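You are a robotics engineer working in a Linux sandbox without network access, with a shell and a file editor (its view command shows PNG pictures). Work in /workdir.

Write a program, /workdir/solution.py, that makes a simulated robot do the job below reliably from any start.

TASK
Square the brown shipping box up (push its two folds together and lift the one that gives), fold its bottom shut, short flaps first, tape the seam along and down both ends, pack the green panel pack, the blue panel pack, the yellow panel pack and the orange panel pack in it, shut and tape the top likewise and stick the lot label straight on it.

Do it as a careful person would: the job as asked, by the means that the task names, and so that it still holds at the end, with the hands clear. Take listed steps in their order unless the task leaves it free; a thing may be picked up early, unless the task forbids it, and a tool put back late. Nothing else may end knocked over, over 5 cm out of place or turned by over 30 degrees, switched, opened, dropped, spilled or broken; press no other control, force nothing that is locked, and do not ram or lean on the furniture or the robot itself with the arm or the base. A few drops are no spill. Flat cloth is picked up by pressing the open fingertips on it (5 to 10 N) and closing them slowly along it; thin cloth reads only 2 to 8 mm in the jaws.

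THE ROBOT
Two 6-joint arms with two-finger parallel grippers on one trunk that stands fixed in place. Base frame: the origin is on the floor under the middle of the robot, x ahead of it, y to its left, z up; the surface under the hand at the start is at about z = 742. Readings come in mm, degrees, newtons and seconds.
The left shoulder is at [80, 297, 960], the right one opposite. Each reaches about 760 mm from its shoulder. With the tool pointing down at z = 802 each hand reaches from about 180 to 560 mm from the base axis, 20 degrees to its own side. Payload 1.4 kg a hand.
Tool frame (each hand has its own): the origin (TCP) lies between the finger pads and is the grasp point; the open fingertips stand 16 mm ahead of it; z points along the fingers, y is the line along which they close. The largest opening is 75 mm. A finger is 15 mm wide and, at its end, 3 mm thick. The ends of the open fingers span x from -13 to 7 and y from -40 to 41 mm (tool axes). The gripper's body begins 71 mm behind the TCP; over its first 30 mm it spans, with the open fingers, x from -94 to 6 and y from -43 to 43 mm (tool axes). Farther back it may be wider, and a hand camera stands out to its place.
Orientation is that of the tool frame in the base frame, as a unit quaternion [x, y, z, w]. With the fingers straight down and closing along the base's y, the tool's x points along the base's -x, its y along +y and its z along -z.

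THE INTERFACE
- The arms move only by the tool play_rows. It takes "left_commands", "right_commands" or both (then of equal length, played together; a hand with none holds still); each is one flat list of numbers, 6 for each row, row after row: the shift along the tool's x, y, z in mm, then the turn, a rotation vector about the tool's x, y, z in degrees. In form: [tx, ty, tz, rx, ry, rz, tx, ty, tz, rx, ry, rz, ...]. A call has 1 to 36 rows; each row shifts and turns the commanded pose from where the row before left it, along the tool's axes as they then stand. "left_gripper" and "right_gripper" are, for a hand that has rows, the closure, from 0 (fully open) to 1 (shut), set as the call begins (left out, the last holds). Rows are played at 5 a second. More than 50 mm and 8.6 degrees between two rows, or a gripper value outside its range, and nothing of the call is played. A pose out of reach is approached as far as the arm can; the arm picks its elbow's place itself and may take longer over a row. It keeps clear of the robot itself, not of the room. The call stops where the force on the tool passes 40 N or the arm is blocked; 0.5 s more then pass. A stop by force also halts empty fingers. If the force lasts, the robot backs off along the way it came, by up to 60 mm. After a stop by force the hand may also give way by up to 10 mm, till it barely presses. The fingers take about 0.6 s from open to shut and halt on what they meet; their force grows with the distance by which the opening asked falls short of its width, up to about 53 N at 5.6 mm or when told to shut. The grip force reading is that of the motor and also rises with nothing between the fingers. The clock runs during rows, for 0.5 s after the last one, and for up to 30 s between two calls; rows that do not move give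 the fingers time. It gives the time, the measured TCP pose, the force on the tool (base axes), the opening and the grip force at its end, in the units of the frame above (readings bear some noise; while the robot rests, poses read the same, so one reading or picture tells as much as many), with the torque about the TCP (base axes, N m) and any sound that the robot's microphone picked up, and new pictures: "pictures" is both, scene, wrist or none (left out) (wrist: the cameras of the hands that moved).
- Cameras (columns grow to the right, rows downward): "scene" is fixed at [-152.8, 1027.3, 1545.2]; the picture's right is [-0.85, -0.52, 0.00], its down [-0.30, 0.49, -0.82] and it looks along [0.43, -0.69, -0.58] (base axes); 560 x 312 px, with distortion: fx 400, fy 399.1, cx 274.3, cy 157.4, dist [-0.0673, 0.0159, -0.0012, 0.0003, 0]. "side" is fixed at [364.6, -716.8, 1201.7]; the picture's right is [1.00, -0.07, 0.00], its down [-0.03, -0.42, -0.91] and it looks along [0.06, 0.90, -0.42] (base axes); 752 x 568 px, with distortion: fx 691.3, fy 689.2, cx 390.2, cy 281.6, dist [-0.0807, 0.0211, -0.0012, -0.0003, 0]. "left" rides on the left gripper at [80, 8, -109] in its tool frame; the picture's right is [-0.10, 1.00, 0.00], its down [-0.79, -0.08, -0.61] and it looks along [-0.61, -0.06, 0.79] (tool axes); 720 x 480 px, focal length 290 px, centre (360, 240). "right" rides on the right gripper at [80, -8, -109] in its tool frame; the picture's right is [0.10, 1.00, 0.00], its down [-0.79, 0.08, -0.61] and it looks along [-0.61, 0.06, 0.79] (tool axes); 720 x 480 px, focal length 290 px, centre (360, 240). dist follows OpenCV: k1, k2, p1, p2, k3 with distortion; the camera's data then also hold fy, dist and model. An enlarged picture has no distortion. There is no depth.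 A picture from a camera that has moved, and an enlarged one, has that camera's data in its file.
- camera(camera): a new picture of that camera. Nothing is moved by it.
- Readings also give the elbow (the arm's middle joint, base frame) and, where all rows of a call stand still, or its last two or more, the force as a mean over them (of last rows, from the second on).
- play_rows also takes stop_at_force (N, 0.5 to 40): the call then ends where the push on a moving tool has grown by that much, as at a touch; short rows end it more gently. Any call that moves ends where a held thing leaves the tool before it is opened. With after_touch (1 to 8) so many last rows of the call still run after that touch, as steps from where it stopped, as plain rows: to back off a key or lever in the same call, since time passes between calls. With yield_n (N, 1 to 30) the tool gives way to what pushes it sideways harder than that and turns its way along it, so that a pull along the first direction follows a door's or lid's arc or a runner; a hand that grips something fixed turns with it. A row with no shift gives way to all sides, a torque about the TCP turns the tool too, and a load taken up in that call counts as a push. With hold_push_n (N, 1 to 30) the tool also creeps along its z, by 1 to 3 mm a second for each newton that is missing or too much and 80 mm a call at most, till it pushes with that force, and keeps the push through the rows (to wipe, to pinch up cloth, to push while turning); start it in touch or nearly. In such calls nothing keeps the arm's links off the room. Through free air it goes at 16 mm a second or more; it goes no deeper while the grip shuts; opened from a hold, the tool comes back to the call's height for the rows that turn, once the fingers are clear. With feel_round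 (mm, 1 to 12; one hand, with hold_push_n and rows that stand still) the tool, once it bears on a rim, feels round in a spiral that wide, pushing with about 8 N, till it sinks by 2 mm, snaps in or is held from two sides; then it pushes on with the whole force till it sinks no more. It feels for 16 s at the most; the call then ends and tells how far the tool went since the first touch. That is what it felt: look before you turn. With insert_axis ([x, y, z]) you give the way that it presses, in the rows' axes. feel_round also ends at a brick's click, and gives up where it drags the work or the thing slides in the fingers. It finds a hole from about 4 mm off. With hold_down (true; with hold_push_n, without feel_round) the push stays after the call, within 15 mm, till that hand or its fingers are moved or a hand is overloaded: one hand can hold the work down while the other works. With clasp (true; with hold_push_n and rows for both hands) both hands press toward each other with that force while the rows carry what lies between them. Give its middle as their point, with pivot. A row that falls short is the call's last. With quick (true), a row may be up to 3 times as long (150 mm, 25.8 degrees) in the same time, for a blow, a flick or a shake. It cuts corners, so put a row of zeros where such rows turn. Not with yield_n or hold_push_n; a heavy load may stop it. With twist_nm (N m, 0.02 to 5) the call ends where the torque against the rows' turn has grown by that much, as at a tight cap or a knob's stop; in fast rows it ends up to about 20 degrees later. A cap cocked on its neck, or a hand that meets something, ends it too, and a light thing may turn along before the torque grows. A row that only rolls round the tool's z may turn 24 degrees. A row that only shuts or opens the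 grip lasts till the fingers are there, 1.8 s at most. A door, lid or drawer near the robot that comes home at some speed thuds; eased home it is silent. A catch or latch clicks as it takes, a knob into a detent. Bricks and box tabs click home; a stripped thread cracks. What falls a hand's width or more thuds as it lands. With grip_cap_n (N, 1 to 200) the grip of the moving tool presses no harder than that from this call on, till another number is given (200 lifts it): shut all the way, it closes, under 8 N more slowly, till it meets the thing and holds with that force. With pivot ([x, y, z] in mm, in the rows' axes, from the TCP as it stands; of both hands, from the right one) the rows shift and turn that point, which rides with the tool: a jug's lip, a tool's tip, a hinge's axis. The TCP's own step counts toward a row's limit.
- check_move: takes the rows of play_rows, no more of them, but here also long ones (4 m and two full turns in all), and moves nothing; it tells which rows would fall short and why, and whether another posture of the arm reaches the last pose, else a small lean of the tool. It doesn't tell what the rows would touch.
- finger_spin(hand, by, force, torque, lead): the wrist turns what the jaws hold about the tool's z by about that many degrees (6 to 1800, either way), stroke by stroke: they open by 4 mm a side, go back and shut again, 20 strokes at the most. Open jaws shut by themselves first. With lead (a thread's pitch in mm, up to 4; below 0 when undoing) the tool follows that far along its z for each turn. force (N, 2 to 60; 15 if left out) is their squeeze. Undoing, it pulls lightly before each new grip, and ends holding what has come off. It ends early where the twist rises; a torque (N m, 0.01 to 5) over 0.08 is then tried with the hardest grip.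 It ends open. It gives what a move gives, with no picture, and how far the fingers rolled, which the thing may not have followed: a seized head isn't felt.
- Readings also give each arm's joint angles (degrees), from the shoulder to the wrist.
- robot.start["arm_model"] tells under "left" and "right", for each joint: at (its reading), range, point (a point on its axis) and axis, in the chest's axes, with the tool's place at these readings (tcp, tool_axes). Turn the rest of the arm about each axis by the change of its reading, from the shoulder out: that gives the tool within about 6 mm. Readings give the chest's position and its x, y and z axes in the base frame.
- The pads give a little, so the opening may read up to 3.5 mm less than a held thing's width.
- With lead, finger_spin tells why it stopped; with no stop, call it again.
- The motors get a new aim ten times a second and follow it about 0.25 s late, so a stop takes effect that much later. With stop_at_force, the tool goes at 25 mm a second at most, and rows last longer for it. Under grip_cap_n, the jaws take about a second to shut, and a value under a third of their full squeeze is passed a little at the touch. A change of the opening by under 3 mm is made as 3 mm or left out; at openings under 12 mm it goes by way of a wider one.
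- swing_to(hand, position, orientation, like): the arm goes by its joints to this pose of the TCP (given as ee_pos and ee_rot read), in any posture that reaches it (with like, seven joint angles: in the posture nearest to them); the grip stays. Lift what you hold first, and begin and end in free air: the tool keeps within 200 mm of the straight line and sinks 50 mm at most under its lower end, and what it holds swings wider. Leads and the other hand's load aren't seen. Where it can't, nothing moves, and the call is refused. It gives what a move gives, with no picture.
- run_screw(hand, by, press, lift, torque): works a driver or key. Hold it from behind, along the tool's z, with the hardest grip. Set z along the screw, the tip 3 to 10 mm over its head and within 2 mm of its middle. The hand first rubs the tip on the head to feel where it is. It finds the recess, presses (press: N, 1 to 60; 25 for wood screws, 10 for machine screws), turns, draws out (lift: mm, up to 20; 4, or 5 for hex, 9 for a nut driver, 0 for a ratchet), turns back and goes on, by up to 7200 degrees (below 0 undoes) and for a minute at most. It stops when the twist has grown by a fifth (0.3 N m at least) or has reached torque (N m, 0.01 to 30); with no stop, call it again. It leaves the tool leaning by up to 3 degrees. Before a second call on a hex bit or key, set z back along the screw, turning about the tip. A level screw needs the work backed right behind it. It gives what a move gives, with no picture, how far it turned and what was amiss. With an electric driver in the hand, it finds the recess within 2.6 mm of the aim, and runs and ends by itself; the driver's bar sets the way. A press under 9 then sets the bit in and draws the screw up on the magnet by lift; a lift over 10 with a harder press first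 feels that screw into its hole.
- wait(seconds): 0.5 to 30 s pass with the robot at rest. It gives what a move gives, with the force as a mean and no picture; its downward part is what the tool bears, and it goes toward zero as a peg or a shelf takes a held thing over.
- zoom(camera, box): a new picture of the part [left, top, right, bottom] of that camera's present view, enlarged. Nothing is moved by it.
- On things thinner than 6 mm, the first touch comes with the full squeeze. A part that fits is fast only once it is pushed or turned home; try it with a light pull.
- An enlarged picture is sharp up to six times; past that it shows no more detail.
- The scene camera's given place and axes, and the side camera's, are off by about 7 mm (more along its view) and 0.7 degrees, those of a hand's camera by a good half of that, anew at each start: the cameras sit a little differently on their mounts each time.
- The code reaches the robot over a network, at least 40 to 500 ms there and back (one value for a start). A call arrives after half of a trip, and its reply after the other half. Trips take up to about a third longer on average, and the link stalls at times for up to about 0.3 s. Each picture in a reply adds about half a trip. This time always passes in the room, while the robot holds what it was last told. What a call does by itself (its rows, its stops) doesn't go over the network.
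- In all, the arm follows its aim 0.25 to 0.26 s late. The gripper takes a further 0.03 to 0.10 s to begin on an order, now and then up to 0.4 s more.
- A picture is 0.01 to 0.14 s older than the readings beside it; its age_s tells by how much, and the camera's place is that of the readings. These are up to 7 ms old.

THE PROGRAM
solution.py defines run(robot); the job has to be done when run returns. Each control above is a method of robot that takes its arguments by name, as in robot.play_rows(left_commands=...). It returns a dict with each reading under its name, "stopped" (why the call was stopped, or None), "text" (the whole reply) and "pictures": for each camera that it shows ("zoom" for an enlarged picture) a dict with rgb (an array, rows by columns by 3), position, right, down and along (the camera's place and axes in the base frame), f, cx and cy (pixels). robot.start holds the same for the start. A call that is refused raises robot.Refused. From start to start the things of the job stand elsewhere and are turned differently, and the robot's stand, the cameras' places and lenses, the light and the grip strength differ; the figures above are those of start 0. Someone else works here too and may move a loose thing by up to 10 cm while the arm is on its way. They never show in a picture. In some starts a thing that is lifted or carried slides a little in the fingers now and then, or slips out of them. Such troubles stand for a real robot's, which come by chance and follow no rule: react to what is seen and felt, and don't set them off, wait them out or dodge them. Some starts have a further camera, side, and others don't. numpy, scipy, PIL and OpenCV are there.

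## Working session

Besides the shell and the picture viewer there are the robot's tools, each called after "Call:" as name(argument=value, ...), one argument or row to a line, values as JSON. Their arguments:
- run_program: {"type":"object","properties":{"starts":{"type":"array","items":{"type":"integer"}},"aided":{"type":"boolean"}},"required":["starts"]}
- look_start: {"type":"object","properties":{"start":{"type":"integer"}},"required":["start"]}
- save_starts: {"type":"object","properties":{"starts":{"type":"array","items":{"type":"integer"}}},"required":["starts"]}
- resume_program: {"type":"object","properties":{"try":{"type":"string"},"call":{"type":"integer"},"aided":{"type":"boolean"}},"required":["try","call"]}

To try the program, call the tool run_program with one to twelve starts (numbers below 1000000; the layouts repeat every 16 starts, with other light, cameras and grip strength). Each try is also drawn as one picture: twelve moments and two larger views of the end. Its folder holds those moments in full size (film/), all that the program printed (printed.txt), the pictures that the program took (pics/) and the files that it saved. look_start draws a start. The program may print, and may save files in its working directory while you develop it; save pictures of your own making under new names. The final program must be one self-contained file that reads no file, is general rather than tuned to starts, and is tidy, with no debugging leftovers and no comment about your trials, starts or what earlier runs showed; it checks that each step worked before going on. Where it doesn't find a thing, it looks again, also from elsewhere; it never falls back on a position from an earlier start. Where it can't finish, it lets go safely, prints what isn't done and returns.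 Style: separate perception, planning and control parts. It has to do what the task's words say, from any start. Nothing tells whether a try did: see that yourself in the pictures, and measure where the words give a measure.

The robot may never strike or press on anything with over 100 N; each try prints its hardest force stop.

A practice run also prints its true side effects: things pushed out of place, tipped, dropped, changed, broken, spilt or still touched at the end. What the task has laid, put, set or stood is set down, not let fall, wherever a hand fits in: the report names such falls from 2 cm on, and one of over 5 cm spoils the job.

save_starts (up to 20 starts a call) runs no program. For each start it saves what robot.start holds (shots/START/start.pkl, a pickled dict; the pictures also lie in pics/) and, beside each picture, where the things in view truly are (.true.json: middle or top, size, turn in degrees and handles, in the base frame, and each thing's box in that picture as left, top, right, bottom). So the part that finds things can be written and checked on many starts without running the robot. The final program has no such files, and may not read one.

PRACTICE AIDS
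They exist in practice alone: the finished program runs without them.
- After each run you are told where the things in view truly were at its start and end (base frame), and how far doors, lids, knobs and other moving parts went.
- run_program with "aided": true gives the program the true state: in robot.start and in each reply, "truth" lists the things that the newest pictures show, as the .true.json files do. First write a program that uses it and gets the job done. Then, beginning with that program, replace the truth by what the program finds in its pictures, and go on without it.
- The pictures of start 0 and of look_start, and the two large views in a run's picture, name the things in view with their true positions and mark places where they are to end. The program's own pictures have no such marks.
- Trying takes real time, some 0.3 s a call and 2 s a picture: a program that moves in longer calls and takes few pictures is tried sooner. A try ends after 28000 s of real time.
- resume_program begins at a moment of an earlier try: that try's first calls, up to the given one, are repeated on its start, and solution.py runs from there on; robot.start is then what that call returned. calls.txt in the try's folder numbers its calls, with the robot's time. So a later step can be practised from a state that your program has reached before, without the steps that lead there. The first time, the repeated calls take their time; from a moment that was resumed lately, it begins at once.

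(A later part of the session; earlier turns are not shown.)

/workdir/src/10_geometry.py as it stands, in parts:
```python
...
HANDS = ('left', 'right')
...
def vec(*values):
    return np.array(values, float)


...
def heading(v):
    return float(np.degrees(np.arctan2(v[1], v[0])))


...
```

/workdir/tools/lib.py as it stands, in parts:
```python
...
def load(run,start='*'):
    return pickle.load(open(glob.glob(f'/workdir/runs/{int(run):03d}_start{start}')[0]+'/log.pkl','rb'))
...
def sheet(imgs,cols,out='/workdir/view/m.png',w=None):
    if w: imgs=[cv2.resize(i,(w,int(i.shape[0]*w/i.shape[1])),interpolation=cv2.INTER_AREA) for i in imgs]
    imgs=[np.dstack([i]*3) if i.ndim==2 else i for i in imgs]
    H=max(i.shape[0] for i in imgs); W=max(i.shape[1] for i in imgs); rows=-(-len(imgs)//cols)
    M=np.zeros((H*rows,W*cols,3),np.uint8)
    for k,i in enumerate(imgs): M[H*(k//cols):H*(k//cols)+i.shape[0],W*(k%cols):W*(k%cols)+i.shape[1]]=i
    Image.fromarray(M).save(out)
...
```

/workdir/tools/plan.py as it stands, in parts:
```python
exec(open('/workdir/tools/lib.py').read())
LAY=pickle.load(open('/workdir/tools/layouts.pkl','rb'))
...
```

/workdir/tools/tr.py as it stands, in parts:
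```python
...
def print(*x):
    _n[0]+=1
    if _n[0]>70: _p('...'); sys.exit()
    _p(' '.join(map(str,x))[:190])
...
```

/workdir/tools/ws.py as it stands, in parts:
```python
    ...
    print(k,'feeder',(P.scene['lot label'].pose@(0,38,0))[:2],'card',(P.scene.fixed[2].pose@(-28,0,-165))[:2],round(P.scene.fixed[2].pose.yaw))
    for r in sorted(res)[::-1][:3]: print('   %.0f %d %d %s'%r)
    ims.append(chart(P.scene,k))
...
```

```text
truly, at the end (base frame, mm): brown shipping box middle [468.0, 29.0, 794.0], turned -49.0 degrees; green panel pack middle [432.0, 2.0, 767.0], turned 131.0 degrees; brown shipping box inside top [410.0, -21.0, 750.0], turned -49.0 degrees; blue panel pack middle [387.0, -40.0, 768.0], turned -49.0 degrees; yellow panel pack middle [428.0, 7.0, 808.0], turned -49.0 degrees; orange panel pack middle [378.0, -34.0, 808.0], turned -50.0 degrees; lot label middle [440.0, -1.0, 847.0], turned -139.0 degrees; label feeder middle [493.0, 371.0, 777.0], turned -66.0 degrees; brown shipping box back wall middle [356.0, -76.0, 794.0], turned to 92.6 degrees (shut 90.0, open 0.0); brown shipping box back top flap middle [385.0, -51.0, 845.0], turned to 90.2 degrees (shut 90.0, open 0.0); brown shipping box left wall middle [339.0, 61.0, 794.0], turned to 87.4 degrees (shut 90.0, open 0.0); brown shipping box left top flap middle [365.0, 33.0, 841.0], turned to 89.9 degrees (shut 90.0, open 0.0); brown shipping box right top flap middle [459.0, -81.0, 840.0], turned to 92.1 degrees (shut 90.0, open 0.0); brown shipping box right wall middle [485.0, -109.0, 794.0], turned to 87.4 degrees (shut 90.0, open 0.0); red tape gun middle [547.0, -431.0, 769.0], turned 10.0 degrees; brown shipping box back bottom flap middle [385.0, -51.0, 744.0],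 turned to 90.0 degrees (shut 90.0, open 0.0)
truly, parts that move: brown shipping box left bottom flap turns from 90 (shut) to 0 (open) degrees: 0 at the start, 0 to 169.7 on the way, 89.7 at the end; brown shipping box back bottom flap turns from 90 (shut) to 0 (open) degrees: 0 at the start, 0 to 90.2 on the way, 90 at the end; brown shipping box right bottom flap turns from 90 (shut) to 0 (open) degrees: -0 at the start, -0.1 to 170 on the way, 89.7 at the end; brown shipping box front bottom flap turns from 90 (shut) to 0 (open) degrees: 0 at the start, 0 to 90.4 on the way, 90 at the end; brown shipping box left wall turns from 90 (shut) to 0 (open) degrees: 2 at the start, 2 to 135 on the way, 87.4 at the end; brown shipping box back wall turns from 90 (shut) to 0 (open) degrees: 178 at the start, 45 to 178 on the way, 92.6 at the end; brown shipping box right wall turns from 90 (shut) to 0 (open) degrees: 2 at the start, 2 to 135 on the way, 87.4 at the end; brown shipping box left top flap turns from 90 (shut) to 0 (open) degrees: 0 at the start, -0.6 to 98.4 on the way, 89.9 at the end
Trying again: a move was stopped in row 4 (right hand): the force on the tool passed its limit at 40 N (the readings are from after the stop).
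The box is packed, taped and labelled.

start 262: the program ran to its end; ended at 1271 s after 540 calls; force stops 0; side effects: none; picture: runs/128_start262/film.png
truly, at the start (base frame, mm): brown shipping box middle [344.0, -63.0, 744.0], turned -85.0 degrees; green panel pack middle [477.0, 362.0, 760.0], turned -120.0 degrees; brown shipping box inside top [300.0, -67.0, 820.0], turned -85.0 degrees; blue panel pack middle [372.0, 193.0, 760.0], turned -23.0 degrees; yellow panel pack middle [390.0, -347.0, 760.0], turned 9.0 degrees; orange panel pack middle [517.0, -330.0, 761.0], turned -128.0 degrees; lot label middle [567.0, 248.0, 815.0], turned -66.0 degrees; brown shipping box back wall middle [357.0, -212.0, 753.0], turned to 178.0 degrees (shut 90.0, open 0.0); brown shipping box front bottom flap middle [256.0, -71.0, 744.0], turned to 0.0 degrees (shut 90.0, open 0.0); brown shipping box back bottom flap middle [268.0, -220.0, 753.0], turned to 0.0 degrees (shut 90.0, open 0.0); brown shipping box left wall middle [341.0, -28.0, 750.0], turned to 2.0 degrees (shut 90.0, open 0.0); brown shipping box left bottom flap middle [256.0, -35.0, 750.0], turned to 0.0 degrees (shut 90.0, open 0.0); brown shipping box front top flap middle [433.0, -55.0, 744.0], turned to 0.0 degrees (shut 90.0, open 0.0); brown shipping box back top flap middle [445.0, -205.0, 753.0], turned to 0.0 degrees (shut 90.0, open 0.0); brown shipping box left top flap middle [426.0, -21.0, 750.0], turned to 0.0 degrees (shut 90.0, open 0.0); label feeder middle [602.0, 263.0, 777.0], turned -66.0 degrees
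truly, at the end (base frame, mm): brown shipping box middle [469.0, 33.0, 794.0], turned -51.0 degrees; green panel pack middle [431.0, 6.0, 767.0], turned 130.0 degrees; brown shipping box inside top [409.0, -16.0, 750.0], turned -51.0 degrees; blue panel pack middle [385.0, -34.0, 768.0], turned -52.0 degrees; yellow panel pack middle [415.0, 3.0, 808.0], turned 128.0 degrees; orange panel pack middle [367.0, -37.0, 808.0], turned -51.0 degrees; lot label middle [443.0, 4.0, 848.0], turned -141.0 degrees; red tape gun middle [450.0, -480.0, 769.0], turned -8.0 degrees; brown shipping box left wall middle [340.0, 68.0, 794.0], turned to 87.4 degrees (shut 90.0, open 0.0); brown shipping box back wall middle [354.0, -69.0, 794.0], turned to 92.6 degrees (shut 90.0, open 0.0); brown shipping box left top flap middle [366.0, 40.0, 841.0], turned to 89.9 degrees (shut 90.0, open 0.0); brown shipping box back top flap middle [384.0, -45.0, 845.0], turned to 90.2 degrees (shut 90.0, open 0.0); brown shipping box left bottom flap middle [366.0, 40.0, 747.0], turned to 89.7 degrees (shut 90.0, open 0.0); brown shipping box front top flap middle [439.0, 9.0, 845.0], turned to 90.0 degrees (shut 90.0, open 0.0); brown shipping box back bottom flap middle [384.0, -45.0, 744.0], turned to 90.0 degrees (shut 90.0, open 0.0); label feeder middle [602.0, 263.0, 777.0], turned -66.0 degrees
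truly, parts that move: brown shipping box back wall turns from 90 (shut) to 0 (open) degrees: 178 at the start, 45 to 178 on the way, 92.6 at the end; brown shipping box front bottom flap turns from 90 (shut) to 0 (open) degrees: 0 at the start, 0 to 90.4 on the way, 90 at the end; brown shipping box back bottom flap turns from 90 (shut) to 0 (open) degrees: 0 at the start, 0 to 90.2 on the way, 90 at the end; brown shipping box left wall turns from 90 (shut) to 0 (open) degrees: 2 at the start, 2 to 135 on the way, 87.4 at the end; brown shipping box left bottom flap turns from 90 (shut) to 0 (open) degrees: 0 at the start, 0 to 168.9 on the way, 89.7 at the end; brown shipping box front top flap turns from 90 (shut) to 0 (open) degrees: 0 at the start, -1 to 90 on the way, 90 at the end; brown shipping box back top flap turns from 90 (shut) to 0 (open) degrees: 0 at the start, -1.5 to 90.4 on the way, 90.2 at the end; brown shipping box left top flap turns from 90 (shut) to 0 (open) degrees: 0 at the start, -0.6 to 98.1 on the way, 89.9 at the end
Trying again: a move was stopped in row 8 (right hand): the held thing left the tool.
The box is packed, taped and labelled.

start 264: the program ran to its end; ended at 1194 s after 516 calls; force stops 0; side effects: none; picture: runs/128_start264/film.png
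truly, at the start (base frame, mm): brown shipping box middle [437.0, -46.0, 744.0], turned -99.0 degrees; green panel pack middle [256.0, 231.0, 760.0], turned 21.0 degrees; brown shipping box inside top [393.0, -39.0, 820.0], turned -99.0 degrees; blue panel pack middle [530.0, 169.0, 760.0], turned -93.0 degrees; yellow panel pack middle [273.0, -317.0, 761.0], turned 0.0 degrees; orange panel pack middle [404.0, -339.0, 760.0], turned 6.0 degrees; lot label middle [460.0, 295.0, 815.0], turned -57.0 degrees; brown shipping box back bottom flap middle [325.0, -179.0, 753.0], turned to 0.0 degrees (shut 90.0, open 0.0); brown shipping box right bottom flap middle [324.0, -215.0, 746.0], turned to -0.0 degrees (shut 90.0, open 0.0); brown shipping box front bottom flap middle [349.0, -31.0, 744.0], turned to 0.0 degrees (shut 90.0, open 0.0); brown shipping box left bottom flap middle [359.0, 3.0, 750.0], turned to 0.0 degrees (shut 90.0, open 0.0); brown shipping box back wall middle [413.0, -194.0, 753.0], turned to 178.0 degrees (shut 90.0, open 0.0); brown shipping box right wall middle [407.0, -229.0, 746.0], turned to 2.0 degrees (shut 90.0, open 0.0); brown shipping box left wall middle [443.0, -11.0, 750.0], turned to 2.0 degrees (shut 90.0, open 0.0); brown shipping box back top flap middle [501.0, -208.0, 753.0], turned to 0.0 degrees (shut 90.0, open 0.0); brown shipping box right top flap middle [491.0, -242.0, 746.0], turned to -0.0 degrees (shut 90.0, open 0.0)
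truly, at the end (base frame, mm): brown shipping box middle [435.0, 18.0, 794.0], turned -49.0 degrees; green panel pack middle [397.0, -10.0, 768.0], turned -49.0 degrees; brown shipping box inside top [377.0, -33.0, 750.0], turned -49.0 degrees; blue panel pack middle [351.0, -51.0, 768.0], turned -50.0 degrees; yellow panel pack middle [392.0, -5.0, 808.0], turned 132.0 degrees; orange panel pack middle [345.0, -46.0, 808.0], turned 131.0 degrees; lot label middle [405.0, -8.0, 847.0], turned -139.0 degrees; red tape gun middle [332.0, -480.0, 769.0], turned -16.0 degrees; label feeder middle [492.0, 315.0, 777.0], turned -57.0 degrees; brown shipping box back top flap middle [352.0, -63.0, 845.0], turned to 90.2 degrees (shut 90.0, open 0.0); brown shipping box back wall middle [324.0, -88.0, 794.0], turned to 92.6 degrees (shut 90.0, open 0.0); brown shipping box right top flap middle [427.0, -92.0, 840.0], turned to 92.4 degrees (shut 90.0, open 0.0); brown shipping box left wall middle [305.0, 49.0, 794.0], turned to 87.4 degrees (shut 90.0, open 0.0); brown shipping box right wall middle [453.0, -119.0, 794.0], turned to 87.4 degrees (shut 90.0, open 0.0); brown shipping box left top flap middle [332.0, 21.0, 841.0], turned to 89.9 degrees (shut 90.0, open 0.0); brown shipping box back bottom flap middle [352.0, -63.0, 744.0], turned to 90.0 degrees (shut 90.0, open 0.0)
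truly, parts that move: brown shipping box back bottom flap turns from 90 (shut) to 0 (open) degrees: 0 at the start, 0 to 90.4 on the way, 90 at the end; brown shipping box right bottom flap turns from 90 (shut) to 0 (open) degrees: -0 at the start, -0 to 169.6 on the way, 89.7 at the end; brown shipping box front bottom flap turns from 90 (shut) to 0 (open) degrees: 0 at the start, 0 to 90.4 on the way, 90 at the end; brown shipping box left bottom flap turns from 90 (shut) to 0 (open) degrees: 0 at the start, 0 to 169.9 on the way, 89.7 at the end; brown shipping box back wall turns from 90 (shut) to 0 (open) degrees: 178 at the start, 45 to 178 on the way, 92.6 at the end; brown shipping box right wall turns from 90 (shut) to 0 (open) degrees: 2 at the start, 2 to 135 on the way, 87.4 at the end; brown shipping box left wall turns from 90 (shut) to 0 (open) degrees: 2 at the start, 2 to 135 on the way, 87.4 at the end; brown shipping box back top flap turns from 90 (shut) to 0 (open) degrees: 0 at the start, -0.8 to 90.4 on the way, 90.2 at the end
Trying again: the grip on the orange panel pack missed.
The box is packed, taped and labelled.

start 265: the program ran to its end; ended at 1203 s after 539 calls; force stops 0; side effects: none; picture: runs/128_start265/film.png
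truly, at the start (base frame, mm): brown shipping box middle [378.0, 112.0, 744.0], turned -80.0 degrees; green panel pack middle [378.0, 298.0, 760.0], turned 1.0 degrees; brown shipping box inside top [334.0, 104.0, 820.0], turned -80.0 degrees; blue panel pack middle [230.0, 365.0, 760.0], turned -111.0 degrees; yellow panel pack middle [317.0, -218.0, 761.0], turned 102.0 degrees; orange panel pack middle [486.0, -202.0, 761.0], turned 139.0 degrees; lot label middle [366.0, 445.0, 815.0], turned -122.0 degrees; brown shipping box back bottom flap middle [318.0, -51.0, 753.0], turned to 0.0 degrees (shut 90.0, open 0.0); brown shipping box right bottom flap middle [328.0, -85.0, 746.0], turned to -0.0 degrees (shut 90.0, open 0.0); label feeder middle [398.0, 425.0, 777.0], turned -122.0 degrees; brown shipping box back wall middle [405.0, -35.0, 753.0], turned to 178.0 degrees (shut 90.0, open 0.0); brown shipping box front bottom flap middle [290.0, 96.0, 744.0], turned to 0.0 degrees (shut 90.0, open 0.0); brown shipping box left wall middle [371.0, 147.0, 750.0], turned to 2.0 degrees (shut 90.0, open 0.0); brown shipping box left bottom flap middle [288.0, 131.0, 750.0], turned to 0.0 degrees (shut 90.0, open 0.0); brown shipping box right wall middle [412.0, -70.0, 746.0], turned to 2.0 degrees (shut 90.0, open 0.0); brown shipping box left top flap middle [455.0, 162.0, 750.0], turned to 0.0 degrees (shut 90.0, open 0.0)
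truly, at the end (base frame, mm): brown shipping box middle [467.0, 47.0, 794.0], turned -50.0 degrees; green panel pack middle [431.0, 21.0, 767.0], turned -50.0 degrees; brown shipping box inside top [408.0, -2.0, 750.0], turned -50.0 degrees; blue panel pack middle [386.0, -20.0, 769.0], turned 129.0 degrees; yellow panel pack middle [424.0, 25.0, 808.0], turned -50.0 degrees; orange panel pack middle [376.0, -14.0, 809.0], turned -51.0 degrees; lot label middle [438.0, 16.0, 847.0], turned -141.0 degrees; label feeder middle [398.0, 425.0, 777.0], turned -122.0 degrees; red tape gun middle [468.0, -358.0, 769.0], turned 1.0 degrees; brown shipping box left wall middle [339.0, 81.0, 794.0], turned to 87.4 degrees (shut 90.0, open 0.0); brown shipping box left top flap middle [365.0, 53.0, 841.0], turned to 90.0 degrees (shut 90.0, open 0.0); brown shipping box back wall middle [354.0, -56.0, 794.0], turned to 92.6 degrees (shut 90.0, open 0.0); brown shipping box back top flap middle [383.0, -32.0, 845.0], turned to 90.3 degrees (shut 90.0, open 0.0); brown shipping box right top flap middle [456.0, -62.0, 840.0], turned to 92.3 degrees (shut 90.0, open 0.0); brown shipping box right wall middle [482.0, -91.0, 794.0], turned to 87.4 degrees (shut 90.0, open 0.0); brown shipping box front top flap middle [438.0, 23.0, 845.0], turned to 90.3 degrees (shut 90.0, open 0.0)
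truly, parts that move: brown shipping box back bottom flap turns from 90 (shut) to 0 (open) degrees: 0 at the start, 0 to 90.4 on the way, 90 at the end; brown shipping box right bottom flap turns from 90 (shut) to 0 (open) degrees: -0 at the start, -0 to 170.5 on the way, 89.7 at the end; brown shipping box back wall turns from 90 (shut) to 0 (open) degrees: 178 at the start, 45 to 178 on the way, 92.6 at the end; brown shipping box front bottom flap turns from 90 (shut) to 0 (open) degrees: 0 at the start, 0 to 90.4 on the way, 90 at the end; brown shipping box left wall turns from 90 (shut) to 0 (open) degrees: 2 at the start, 2 to 135 on the way, 87.4 at the end; brown shipping box left bottom flap turns from 90 (shut) to 0 (open) degrees: 0 at the start, 0 to 170.6 on the way, 89.7 at the end; brown shipping box right wall turns from 90 (shut) to 0 (open) degrees: 2 at the start, 2 to 135 on the way, 87.4 at the end; brown shipping box left top flap turns from 90 (shut) to 0 (open) degrees: 0 at the start, -0.6 to 97.9 on the way, 90 at the end
The box is packed, taped and labelled.

start 266: the program ran to its end; ended at 1227 s after 548 calls; force stops 0; side effects: none; picture: runs/128_start266/film.png
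truly, at the start (base frame, mm): brown shipping box middle [486.0, 90.0, 744.0], turned -81.0 degrees; green panel pack middle [336.0, 258.0, 761.0], turned 88.0 degrees; brown shipping box inside top [442.0, 83.0, 820.0], turned -81.0 degrees; blue panel pack middle [649.0, 292.0, 760.0], turned 0.0 degrees; yellow panel pack middle [384.0, -229.0, 761.0], turned -80.0 degrees; orange panel pack middle [565.0, -235.0, 760.0], turned 22.0 degrees; lot label middle [537.0, 397.0, 815.0], turned -48.0 degrees; brown shipping box back bottom flap middle [421.0, -71.0, 753.0], turned to 0.0 degrees (shut 90.0, open 0.0); brown shipping box front bottom flap middle [398.0, 77.0, 744.0], turned to 0.0 degrees (shut 90.0, open 0.0); brown shipping box left bottom flap middle [396.0, 112.0, 750.0], turned to 0.0 degrees (shut 90.0, open 0.0); brown shipping box back wall middle [509.0, -58.0, 753.0], turned to 178.0 degrees (shut 90.0, open 0.0); brown shipping box right wall middle [514.0, -93.0, 746.0], turned to 2.0 degrees (shut 90.0, open 0.0); brown shipping box left wall middle [480.0, 125.0, 750.0], turned to 2.0 degrees (shut 90.0, open 0.0); label feeder middle [565.0, 422.0, 777.0], turned -48.0 degrees; brown shipping box back top flap middle [596.0, -44.0, 753.0], turned to 0.0 degrees (shut 90.0, open 0.0); brown shipping box front top flap middle [573.0, 104.0, 744.0], turned to 0.0 degrees (shut 90.0, open 0.0)
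truly, at the end (base frame, mm): brown shipping box middle [480.0, 41.0, 794.0], turned -49.0 degrees; green panel pack middle [441.0, 13.0, 768.0], turned 130.0 degrees; brown shipping box inside top [422.0, -9.0, 750.0], turned -49.0 degrees; blue panel pack middle [395.0, -27.0, 768.0], turned -49.0 degrees; yellow panel pack middle [438.0, 23.0, 808.0], turned 131.0 degrees; orange panel pack middle [391.0, -19.0, 808.0], turned 131.0 degrees; lot label middle [454.0, 13.0, 847.0], turned -139.0 degrees; brown shipping box left wall middle [351.0, 73.0, 794.0], turned to 87.4 degrees (shut 90.0, open 0.0); brown shipping box left top flap middle [377.0, 45.0, 841.0], turned to 89.9 degrees (shut 90.0, open 0.0); brown shipping box back wall middle [368.0, -64.0, 794.0], turned to 92.6 degrees (shut 90.0, open 0.0); brown shipping box back top flap middle [397.0, -39.0, 845.0], turned to 90.2 degrees (shut 90.0, open 0.0); red tape gun middle [530.0, -375.0, 769.0], turned 10.0 degrees; brown shipping box right top flap middle [471.0, -68.0, 840.0], turned to 92.4 degrees (shut 90.0, open 0.0); label feeder middle [565.0, 422.0, 777.0], turned -48.0 degrees; brown shipping box right wall middle [498.0, -96.0, 794.0], turned to 87.4 degrees (shut 90.0, open 0.0); brown shipping box left bottom flap middle [377.0, 45.0, 747.0], turned to 89.7 degrees (shut 90.0, open 0.0)
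truly, parts that move: brown shipping box back bottom flap turns from 90 (shut) to 0 (open) degrees: 0 at the start, -1.5 to 90 on the way, 90 at the end; brown shipping box front bottom flap turns from 90 (shut) to 0 (open) degrees: 0 at the start, -1.5 to 90.5 on the way, 90 at the end; brown shipping box left bottom flap turns from 90 (shut) to 0 (open) degrees: 0 at the start, 0 to 169 on the way, 89.7 at the end; brown shipping box back wall turns from 90 (shut) to 0 (open) degrees: 178 at the start, 45 to 178 on the way, 92.6 at the end; brown shipping box right wall turns from 90 (shut) to 0 (open) degrees: 2 at the start, 2 to 135 on the way, 87.4 at the end; brown shipping box left wall turns from 90 (shut) to 0 (open) degrees: 2 at the start, 2 to 135 on the way, 87.4 at the end; brown shipping box back top flap turns from 90 (shut) to 0 (open) degrees: 0 at the start, -1.4 to 90.4 on the way, 90.2 at the end; brown shipping box front top flap turns from 90 (shut) to 0 (open) degrees: 0 at the start, 0 to 90 on the way, 90 at the end
The box is packed, taped and labelled.

start 267: the program ran to its end; ended at 1193 s after 562 calls; force stops 0; side effects: none; picture: runs/128_start267/film.png
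truly, at the start (base frame, mm): green panel pack middle [588.0, 227.0, 761.0], turned 160.0 degrees; brown shipping box inside top [421.0, 51.0, 820.0], turned -82.0 degrees; blue panel pack middle [382.0, 225.0, 761.0], turned -95.0 degrees; yellow panel pack middle [414.0, -270.0, 761.0], turned -153.0 degrees; orange panel pack middle [543.0, -287.0, 760.0], turned 8.0 degrees; lot label middle [452.0, 391.0, 815.0], turned -83.0 degrees; brown shipping box left bottom flap middle [377.0, 81.0, 750.0], turned to 0.0 degrees (shut 90.0, open 0.0); brown shipping box front bottom flap middle [378.0, 45.0, 744.0], turned to 0.0 degrees (shut 90.0, open 0.0); brown shipping box left wall middle [461.0, 93.0, 750.0], turned to 2.0 degrees (shut 90.0, open 0.0); brown shipping box back bottom flap middle [399.0, -103.0, 753.0], turned to 0.0 degrees (shut 90.0, open 0.0); brown shipping box right bottom flap middle [407.0, -137.0, 746.0], turned to -0.0 degrees (shut 90.0, open 0.0); brown shipping box back wall middle [487.0, -91.0, 753.0], turned to 178.0 degrees (shut 90.0, open 0.0); brown shipping box left top flap middle [545.0, 104.0, 750.0], turned to 0.0 degrees (shut 90.0, open 0.0); brown shipping box right wall middle [492.0, -126.0, 746.0], turned to 2.0 degrees (shut 90.0, open 0.0); brown shipping box front top flap middle [553.0, 70.0, 744.0], turned to 0.0 degrees (shut 90.0, open 0.0); label feeder middle [490.0, 396.0, 777.0], turned -83.0 degrees
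truly, at the end (base frame, mm): brown shipping box middle [448.0, 17.0, 794.0], turned -49.0 degrees; green panel pack middle [410.0, -10.0, 768.0], turned 131.0 degrees; brown shipping box inside top [390.0, -32.0, 750.0], turned -49.0 degrees; blue panel pack middle [366.0, -54.0, 769.0], turned -50.0 degrees; yellow panel pack middle [408.0, -5.0, 808.0], turned -49.0 degrees; orange panel pack middle [358.0, -43.0, 809.0], turned 131.0 degrees; lot label middle [423.0, -10.0, 847.0], turned -140.0 degrees; label feeder middle [490.0, 396.0, 777.0], turned -83.0 degrees; brown shipping box back wall middle [336.0, -87.0, 794.0], turned to 92.6 degrees (shut 90.0, open 0.0); brown shipping box back top flap middle [365.0, -63.0, 845.0], turned to 90.2 degrees (shut 90.0, open 0.0); brown shipping box right top flap middle [439.0, -92.0, 840.0], turned to 92.1 degrees (shut 90.0, open 0.0); brown shipping box left wall middle [319.0, 50.0, 794.0], turned to 87.4 degrees (shut 90.0, open 0.0); brown shipping box left top flap middle [345.0, 22.0, 841.0], turned to 89.9 degrees (shut 90.0, open 0.0); brown shipping box right wall middle [465.0, -120.0, 794.0], turned to 87.4 degrees (shut 90.0, open 0.0); brown shipping box back bottom flap middle [365.0, -63.0, 744.0], turned to 90.0 degrees (shut 90.0, open 0.0); brown shipping box right bottom flap middle [439.0, -92.0, 747.0], turned to 89.7 degrees (shut 90.0, open 0.0)
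truly, parts that move: brown shipping box left bottom flap turns from 90 (shut) to 0 (open) degrees: 0 at the start, 0 to 169.6 on the way, 89.7 at the end; brown shipping box front bottom flap turns from 90 (shut) to 0 (open) degrees: 0 at the start, 0 to 90.4 on the way, 90 at the end; brown shipping box left wall turns from 90 (shut) to 0 (open) degrees: 2 at the start, 2 to 135 on the way, 87.4 at the end; brown shipping box back bottom flap turns from 90 (shut) to 0 (open) degrees: 0 at the start, 0 to 90.4 on the way, 90 at the end; brown shipping box right bottom flap turns from 90 (shut) to 0 (open) degrees: -0 at the start, -0 to 169.8 on the way, 89.7 at the end; brown shipping box back wall turns from 90 (shut) to 0 (open) degrees: 178 at the start, 45 to 178 on the way, 92.6 at the end; brown shipping box left top flap turns from 90 (shut) to 0 (open) degrees: 0 at the start, -0.1 to 98.4 on the way, 89.9 at the end; brown shipping box right wall turns from 90 (shut) to 0 (open) degrees: 2 at the start, 2 to 135 on the way, 87.4 at the end
The box is packed, taped and labelled.

start 268: the program ran to its end; ended at 1284 s after 546 calls; force stops 0; side effects: none; picture: runs/128_start268/film.png
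truly, at the start (base frame, mm): brown shipping box middle [527.0, 34.0, 744.0], turned -84.0 degrees; green panel pack middle [349.0, 292.0, 760.0], turned 102.0 degrees; brown shipping box inside top [483.0, 29.0, 820.0], turned -84.0 degrees; blue panel pack middle [572.0, 258.0, 760.0], turned 172.0 degrees; yellow panel pack middle [340.0, -277.0, 761.0], turned -80.0 degrees; orange panel pack middle [516.0, -301.0, 761.0], turned -119.0 degrees; lot label middle [495.0, 386.0, 815.0], turned -100.0 degrees; brown shipping box left bottom flap middle [439.0, 60.0, 750.0], turned to 0.0 degrees (shut 90.0, open 0.0); brown shipping box front bottom flap middle [439.0, 25.0, 744.0], turned to 0.0 degrees (shut 90.0, open 0.0); brown shipping box left wall middle [523.0, 69.0, 750.0], turned to 2.0 degrees (shut 90.0, open 0.0); brown shipping box back bottom flap middle [454.0, -124.0, 753.0], turned to 0.0 degrees (shut 90.0, open 0.0); label feeder middle [533.0, 380.0, 777.0], turned -100.0 degrees; brown shipping box right bottom flap middle [462.0, -159.0, 746.0], turned to -0.0 degrees (shut 90.0, open 0.0); brown shipping box left top flap middle [608.0, 78.0, 750.0], turned to 0.0 degrees (shut 90.0, open 0.0); brown shipping box back wall middle [543.0, -115.0, 753.0], turned to 178.0 degrees (shut 90.0, open 0.0); brown shipping box front top flap middle [615.0, 43.0, 744.0], turned to 0.0 degrees (shut 90.0, open 0.0)
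truly, at the end (base frame, mm): brown shipping box middle [453.0, 31.0, 794.0], turned -49.0 degrees; green panel pack middle [419.0, 4.0, 769.0], turned 131.0 degrees; brown shipping box inside top [395.0, -19.0, 750.0], turned -49.0 degrees; blue panel pack middle [376.0, -38.0, 769.0], turned 130.0 degrees; yellow panel pack middle [411.0, 10.0, 809.0], turned 131.0 degrees; orange panel pack middle [360.0, -28.0, 809.0], turned 132.0 degrees; lot label middle [423.0, 0.0, 847.0], turned -140.0 degrees; brown shipping box back wall middle [341.0, -74.0, 794.0], turned to 92.6 degrees (shut 90.0, open 0.0); brown shipping box back top flap middle [370.0, -49.0, 845.0], turned to 90.2 degrees (shut 90.0, open 0.0); brown shipping box left wall middle [323.0, 63.0, 794.0], turned to 87.4 degrees (shut 90.0, open 0.0); label feeder middle [533.0, 380.0, 777.0], turned -100.0 degrees; brown shipping box left top flap middle [350.0, 35.0, 841.0], turned to 89.9 degrees (shut 90.0, open 0.0); red tape gun middle [507.0, -438.0, 769.0], turned 4.0 degrees; brown shipping box right top flap middle [444.0, -78.0, 839.0], turned to 92.9 degrees (shut 90.0, open 0.0); brown shipping box right wall middle [470.0, -106.0, 794.0], turned to 87.4 degrees (shut 90.0, open 0.0); brown shipping box back bottom flap middle [370.0, -49.0, 744.0], turned to 90.0 degrees (shut 90.0, open 0.0)
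truly, parts that move: brown shipping box left bottom flap turns from 90 (shut) to 0 (open) degrees: 0 at the start, 0 to 170.2 on the way, 89.7 at the end; brown shipping box front bottom flap turns from 90 (shut) to 0 (open) degrees: 0 at the start, 0 to 90.4 on the way, 90 at the end; brown shipping box left wall turns from 90 (shut) to 0 (open) degrees: 2 at the start, 2 to 135 on the way, 87.4 at the end; brown shipping box back bottom flap turns from 90 (shut) to 0 (open) degrees: 0 at the start, 0 to 90.3 on the way, 90 at the end; brown shipping box right bottom flap turns from 90 (shut) to 0 (open) degrees: -0 at the start, -0 to 170.3 on the way, 89.7 at the end; brown shipping box left top flap turns from 90 (shut) to 0 (open) degrees: 0 at the start, -0.3 to 98.4 on the way, 89.9 at the end; brown shipping box back wall turns from 90 (shut) to 0 (open) degrees: 178 at the start, 45 to 178 on the way, 92.6 at the end; brown shipping box front top flap turns from 90 (shut) to 0 (open) degrees: 0 at the start, 0 to 90 on the way, 90 at the end
The box is packed, taped and labelled.
```

```bash
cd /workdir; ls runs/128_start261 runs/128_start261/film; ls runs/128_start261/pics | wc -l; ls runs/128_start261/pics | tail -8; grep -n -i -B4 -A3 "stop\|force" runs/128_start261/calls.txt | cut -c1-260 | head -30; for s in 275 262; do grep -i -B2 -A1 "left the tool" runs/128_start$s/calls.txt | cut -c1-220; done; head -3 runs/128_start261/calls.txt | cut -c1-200
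```

```text
runs/128_start261:
calls.txt
film
film.png
pics
printed.txt
solution.py

runs/128_start261/film:
00_0s.png
01_38s.png
02_72s.png
03_129s.png
04_183s.png
05_271s.png
06_341s.png
07_472s.png
08_659s.png
09_863s.png
10_959s.png
11_1083s.png
314
544_right.json
544_right.png
550_right.json
550_right.png
568_left.json
568_left.png
568_right.json
568_right.png
1 2.0 s play_rows
2 4.0 s play_rows
3 4.8 s play_rows
```

View /workdir/runs/128_start261/film.png

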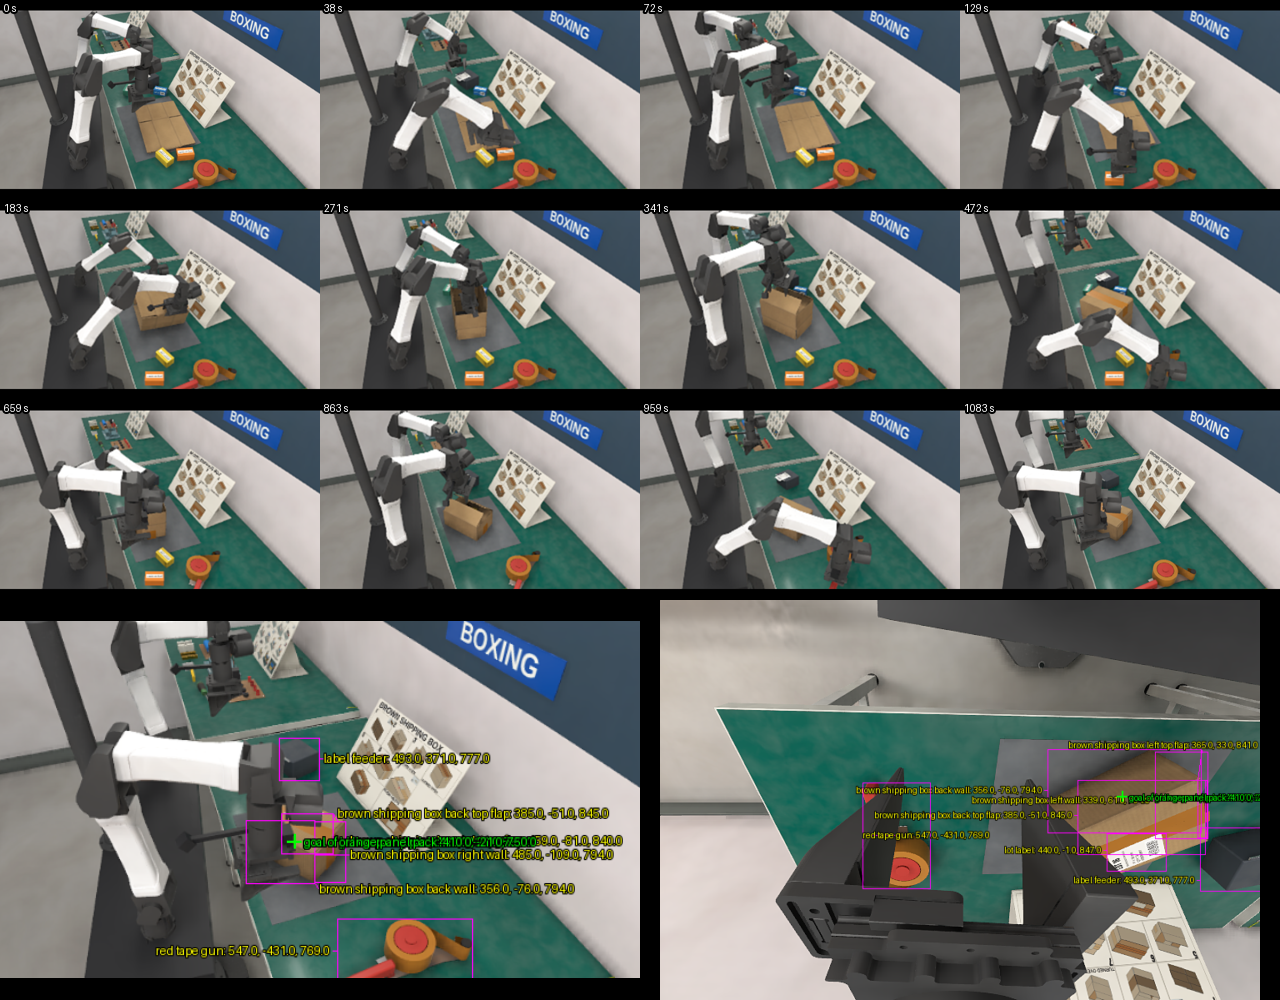

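```bash
cd /workdir && for s in 261 275 262; do echo $s; grep -B3 swing_to runs/128_start$s/calls.txt | tr '\n' ';'; echo; done; cat runs/128_start261/pics/568_left.json | head -c 600; echo; cat > tools/ends.py <<'EOF'
exec(open('tools/lib.py').read())
imgs=[]
for d in sorted(glob.glob('runs/%s_start*'%sys.argv[1])):
    for h in HANDS:
        f=sorted(glob.glob(d+'/pics/*_%s.png'%h),key=lambda f:int(os.path.basename(f).split('_')[0]))[-1]
        im=np.array(Image.open(f).convert('RGB'))[30:270,235:485].copy(); cv2.putText(im,d.split('start')[1]+h[0],(3,16),0,.55,(255,255,0),2); imgs.append(im)
sheet(imgs,6)
EOF
python3 tools/ends.py 128
```

```text
261
74 155.7 s play_rows;75 157.4 s play_rows;76 159.2 s play_rows;77 160.0 s swing_to;78 162.2 s play_rows;79 163.0 s swing_to;
275
346 818.6 s play_rows;347 821.5 s play_rows;348 823.5 s play_rows;349 824.4 s swing_to;
262
181 462.4 s play_rows;182 465.0 s play_rows;183 465.9 s play_rows;184 467.0 s swing_to;
{"position": [262.2, 232.8, 948.9], "right": [0.8471, 0.531, -0.0198], "down": [0.087, -0.1019, 0.991], "along": [0.5243, -0.8412, -0.1325], "f": 290.4, "cx": 360.0, "cy": 240.0, "age_s": 0.022}
```

View /workdir/view/m.png

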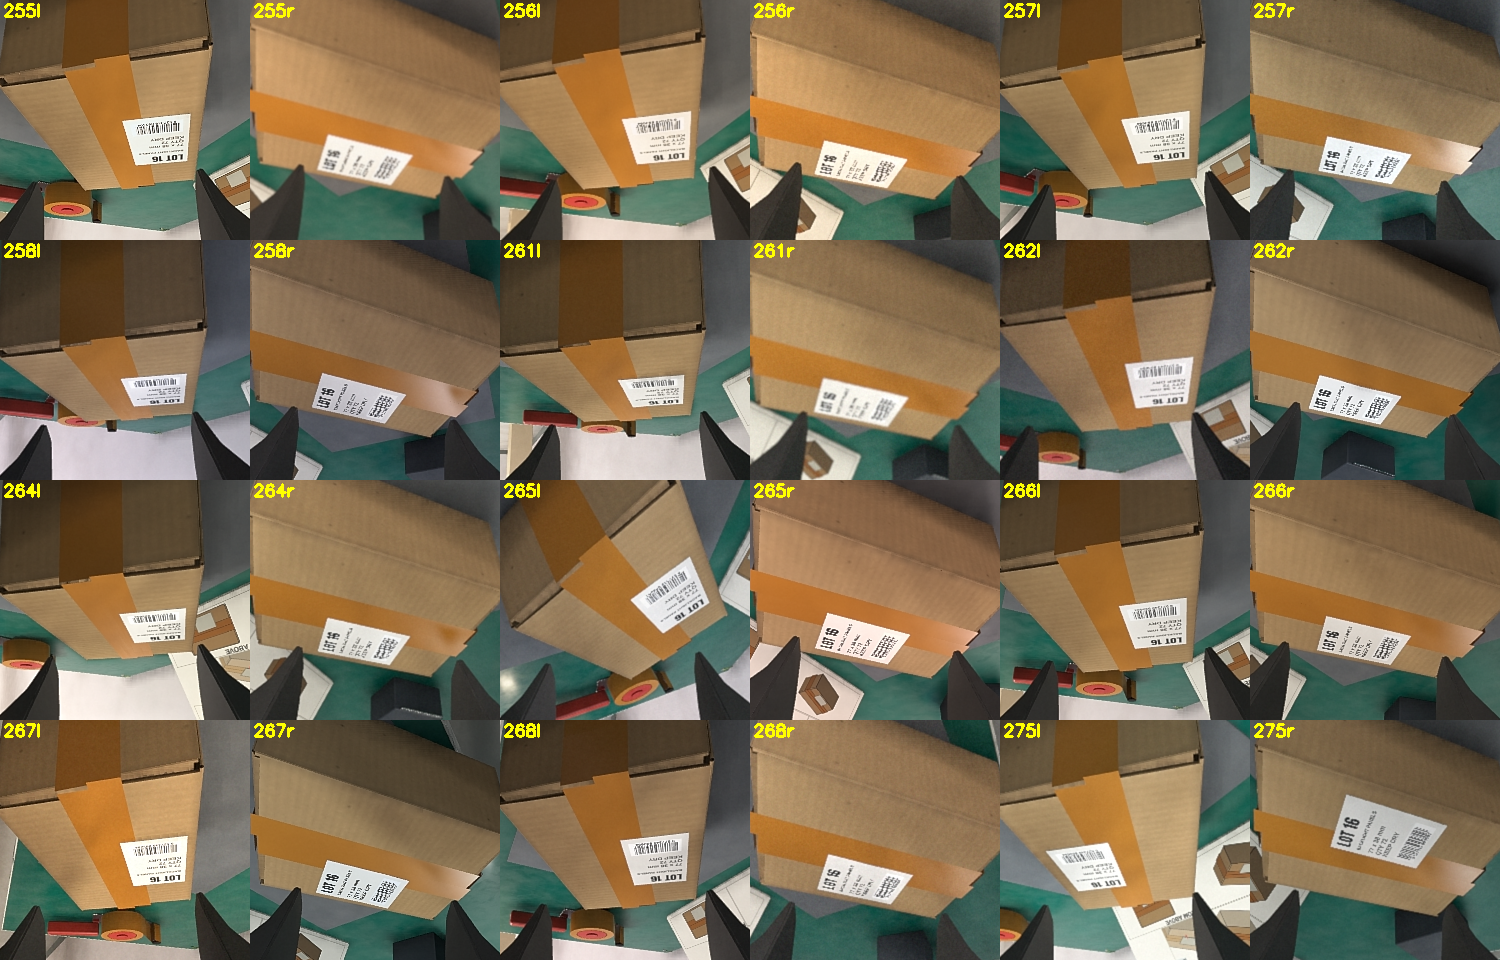

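```bash
cd /workdir && cat > tools/tabs.py <<'EOF'
exec(open('tools/lib.py').read())
imgs=[]
for d in sorted(glob.glob('runs/%s_start*'%sys.argv[1])):
    P={}
    for f in glob.glob(d+'/pics/*.json'):
        n,h=os.path.basename(f)[:-5].split('_')[:2]
        if h in HANDS: P.setdefault(int(n),{})[h]=json.load(open(f))
    N=sorted(P); hits=[]
    for a,b in zip(N,N[1:]):
        if len(P[a])==2 and list(P[b])==['right'] and b-a<=4:
            c=P[b]['right']; p=vec(*c['position'])
            if 60<heading(vec(*c['along']))<175 and p[0]>380 and -380<p[1]<-150 and c['along'][2]>-.6: hits.append(b)
    print(d,hits)
    for b in (hits[0],hits[-1]):
        im=np.array(Image.open(d+'/pics/%03d_right.png'%b).convert('RGB'))[30:270,235:485].copy(); cv2.putText(im,d.split('start')[1]+' %d'%b,(3,16),0,.55,(255,255,0),2); imgs.append(im)
sheet(imgs,6)
EOF
python3 tools/tabs.py 128; cp view/m.png view/tabs128.png; for s in 261:66:90 275:365:395 262:185:205; do IFS=: read a b c <<< $s; ls runs/128_start$a/pics | grep png | awk -F_ -v b=$b -v c=$c '$1+0>=b && $1+0<=c' | tr '\n' ' '; echo; done; sed -n 62,78p runs/128_start261/calls.txt | tr '\n' ';'; python3 tools/tr.py 126 245 @1 -a | grep -i "part_folds\|feel" | head -22 | cut -c1-70
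```

```text
runs/128_start255 [240, 488]
runs/128_start256 [261, 491]
runs/128_start257 [291, 518]
runs/128_start258 [306, 576]
runs/128_start261 [257, 509]
runs/128_start262 [304, 535]
runs/128_start264 [261, 508]
runs/128_start265 [284, 533]
runs/128_start266 [266, 541]
runs/128_start267 [252, 557]
runs/128_start268 [285, 540]
runs/128_start275 [234, 544]
067_right.png 074_right.png 079_left.png 079_right.png 
365_right.png 368_left.png 369_right.png 372_right.png 381_right.png 384_right.png 391_right.png 
193_left.png 193_right.png 196_left.png 196_right.png 202_left.png 202_right.png 
62 133.3 s play_rows;63 134.1 s play_rows;64 136.8 s play_rows;65 139.2 s play_rows;66 141.5 s play_rows;67 143.1 s play_rows;68 143.9 s play_rows;69 144.7 s play_rows;70 146.2 s play_rows;71 148.1 s play_rows;72 152.9 s play_rows;73 154.4 s play_rows;74 155.7 s play_rows;75 157.4 s play_rows;76 159.2 s play_rows;77 160.0 s swing_to;78 162.2 s play_rows;
```

View /workdir/view/tabs128.png

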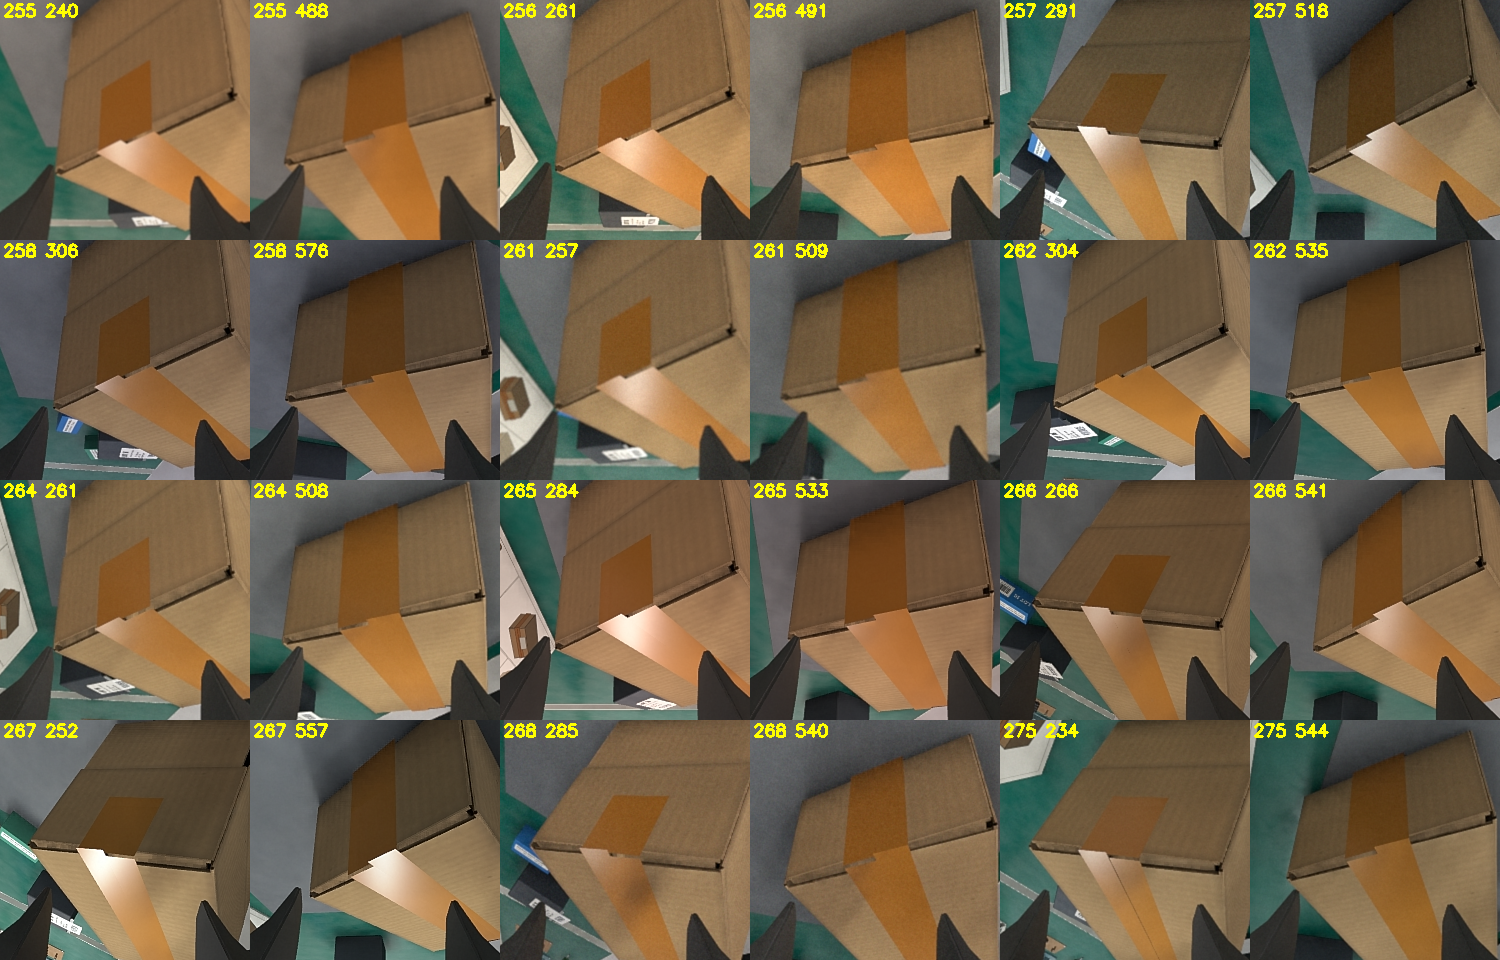

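```bash
cd /workdir && cat > /tmp/h.py <<'EOF'
exec(open('tools/lib.py').read())
def P(s):
    out=[]
    for f in glob.glob('runs/128_start%d/pics/*.json'%s):
        n,h=os.path.basename(f)[:-5].split('_')[:2]
        if h in HANDS: out.append((int(n),h,json.load(open(f))))
    return sorted(out,key=lambda x:x[:2])
def im(s,n,h):
    i=np.array(Image.open('runs/128_start%d/pics/%03d_%s.png'%(s,n,h)).convert('RGB')); cv2.putText(i,'%d %d %s'%(s,n,h),(5,470),0,1.2,(255,255,0),3); return i
for s,lo,hi in ((261,60,112),(275,384,412),(262,200,240)): print(s,[(n,h[0],[round(x) for x in c['position']]) for n,h,c in P(s) if lo<=n<=hi])
print([ (n,h[0]) for n,h,c in P(261)][:70])
EOF
python3 /tmp/h.py; tail -2 runs/128_start261/calls.txt
```

```text
261 [(63, 'r', [452, -281, 879]), (67, 'r', [270, -366, 935]), (74, 'r', [268, -366, 934]), (79, 'l', [398, 222, 881]), (79, 'r', [395, -291, 893]), (101, 'l', [369, 146, 995]), (101, 'r', [359, -229, 999]), (106, 'l', [395, 226, 877]), (106, 'r', [396, -274, 897])]
275 [(384, 'r', [485, -338, 965]), (391, 'r', [484, -339, 884]), (396, 'r', [359, -94, 1104]), (398, 'l', [159, 368, 1131]), (400, 'r', [163, -369, 1128]), (402, 'l', [270, 388, 1097]), (404, 'r', [273, -385, 1094]), (406, 'l', [223, 138, 1112]), (408, 'r', [227, -137, 1114]), (411, 'l', [119, 153, 1122])]
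262 [(202, 'l', [429, 172, 965]), (202, 'r', [232, -138, 1039]), (209, 'l', [277, 176, 1112]), (209, 'r', [284, -211, 1107]), (211, 'r', [281, -480, 954]), (216, 'r', [280, -481, 873]), (221, 'l', [163, 367, 1126]), (224, 'r', [162, -370, 1128]), (226, 'l', [272, 386, 1093]), (228, 'r', [272, -387, 1094]), (230, 'l', [227, 138, 1112]), (232, 'r', [225, -140, 1113]), (234, 'l', [122, 152, 1121]), (237, 'r', [120, -154, 1121]), (239, 'r', [265, -486, 951])]
[(0, 'l'), (0, 'r'), (4, 'l'), (4, 'r'), (7, 'l'), (7, 'r'), (10, 'l'), (10, 'r'), (12, 'l'), (12, 'r'), (15, 'l'), (15, 'r'), (17, 'l'), (17, 'r'), (20, 'l'), (20, 'r'), (22, 'l'), (22, 'r'), (25, 'l'), (25, 'r'), (28, 'l'), (28, 'r'), (31, 'l'), (33, 'r'), (36, 'l'), (38, 'r'), (41, 'l'), (43, 'r'), (45, 'l'), (48, 'r'), (52, 'l'), (52, 'r'), (55, 'r'), (63, 'r'), (67, 'r'), (74, 'r'), (79, 'l'), (79, 'r'), (101, 'l'), (101, 'r'), (106, 'l'), (106, 'r'), (120, 'l'), (120, 'r'), (123, 'l'), (123, 'r'), (127, 'l'), (127, 'r'), (132, 'l'), (132, 'r'), (135, 'l'), (135, 'r'), (138, 'l'), (138, 'r'), (150, 'l'), (150, 'r'), (168, 'l'), (168, 'r'), (171, 'l'), (171, 'r'), (177, 'l'), (177, 'r'), (184, 'l'), (184, 'r'), (186, 'r'), (194, 'r'), (196, 'r'), (199, 'r'), (205, 'r'), (207, 'r')]
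516 1080.6 s play_rows
517 1083.0 s play_rows
```

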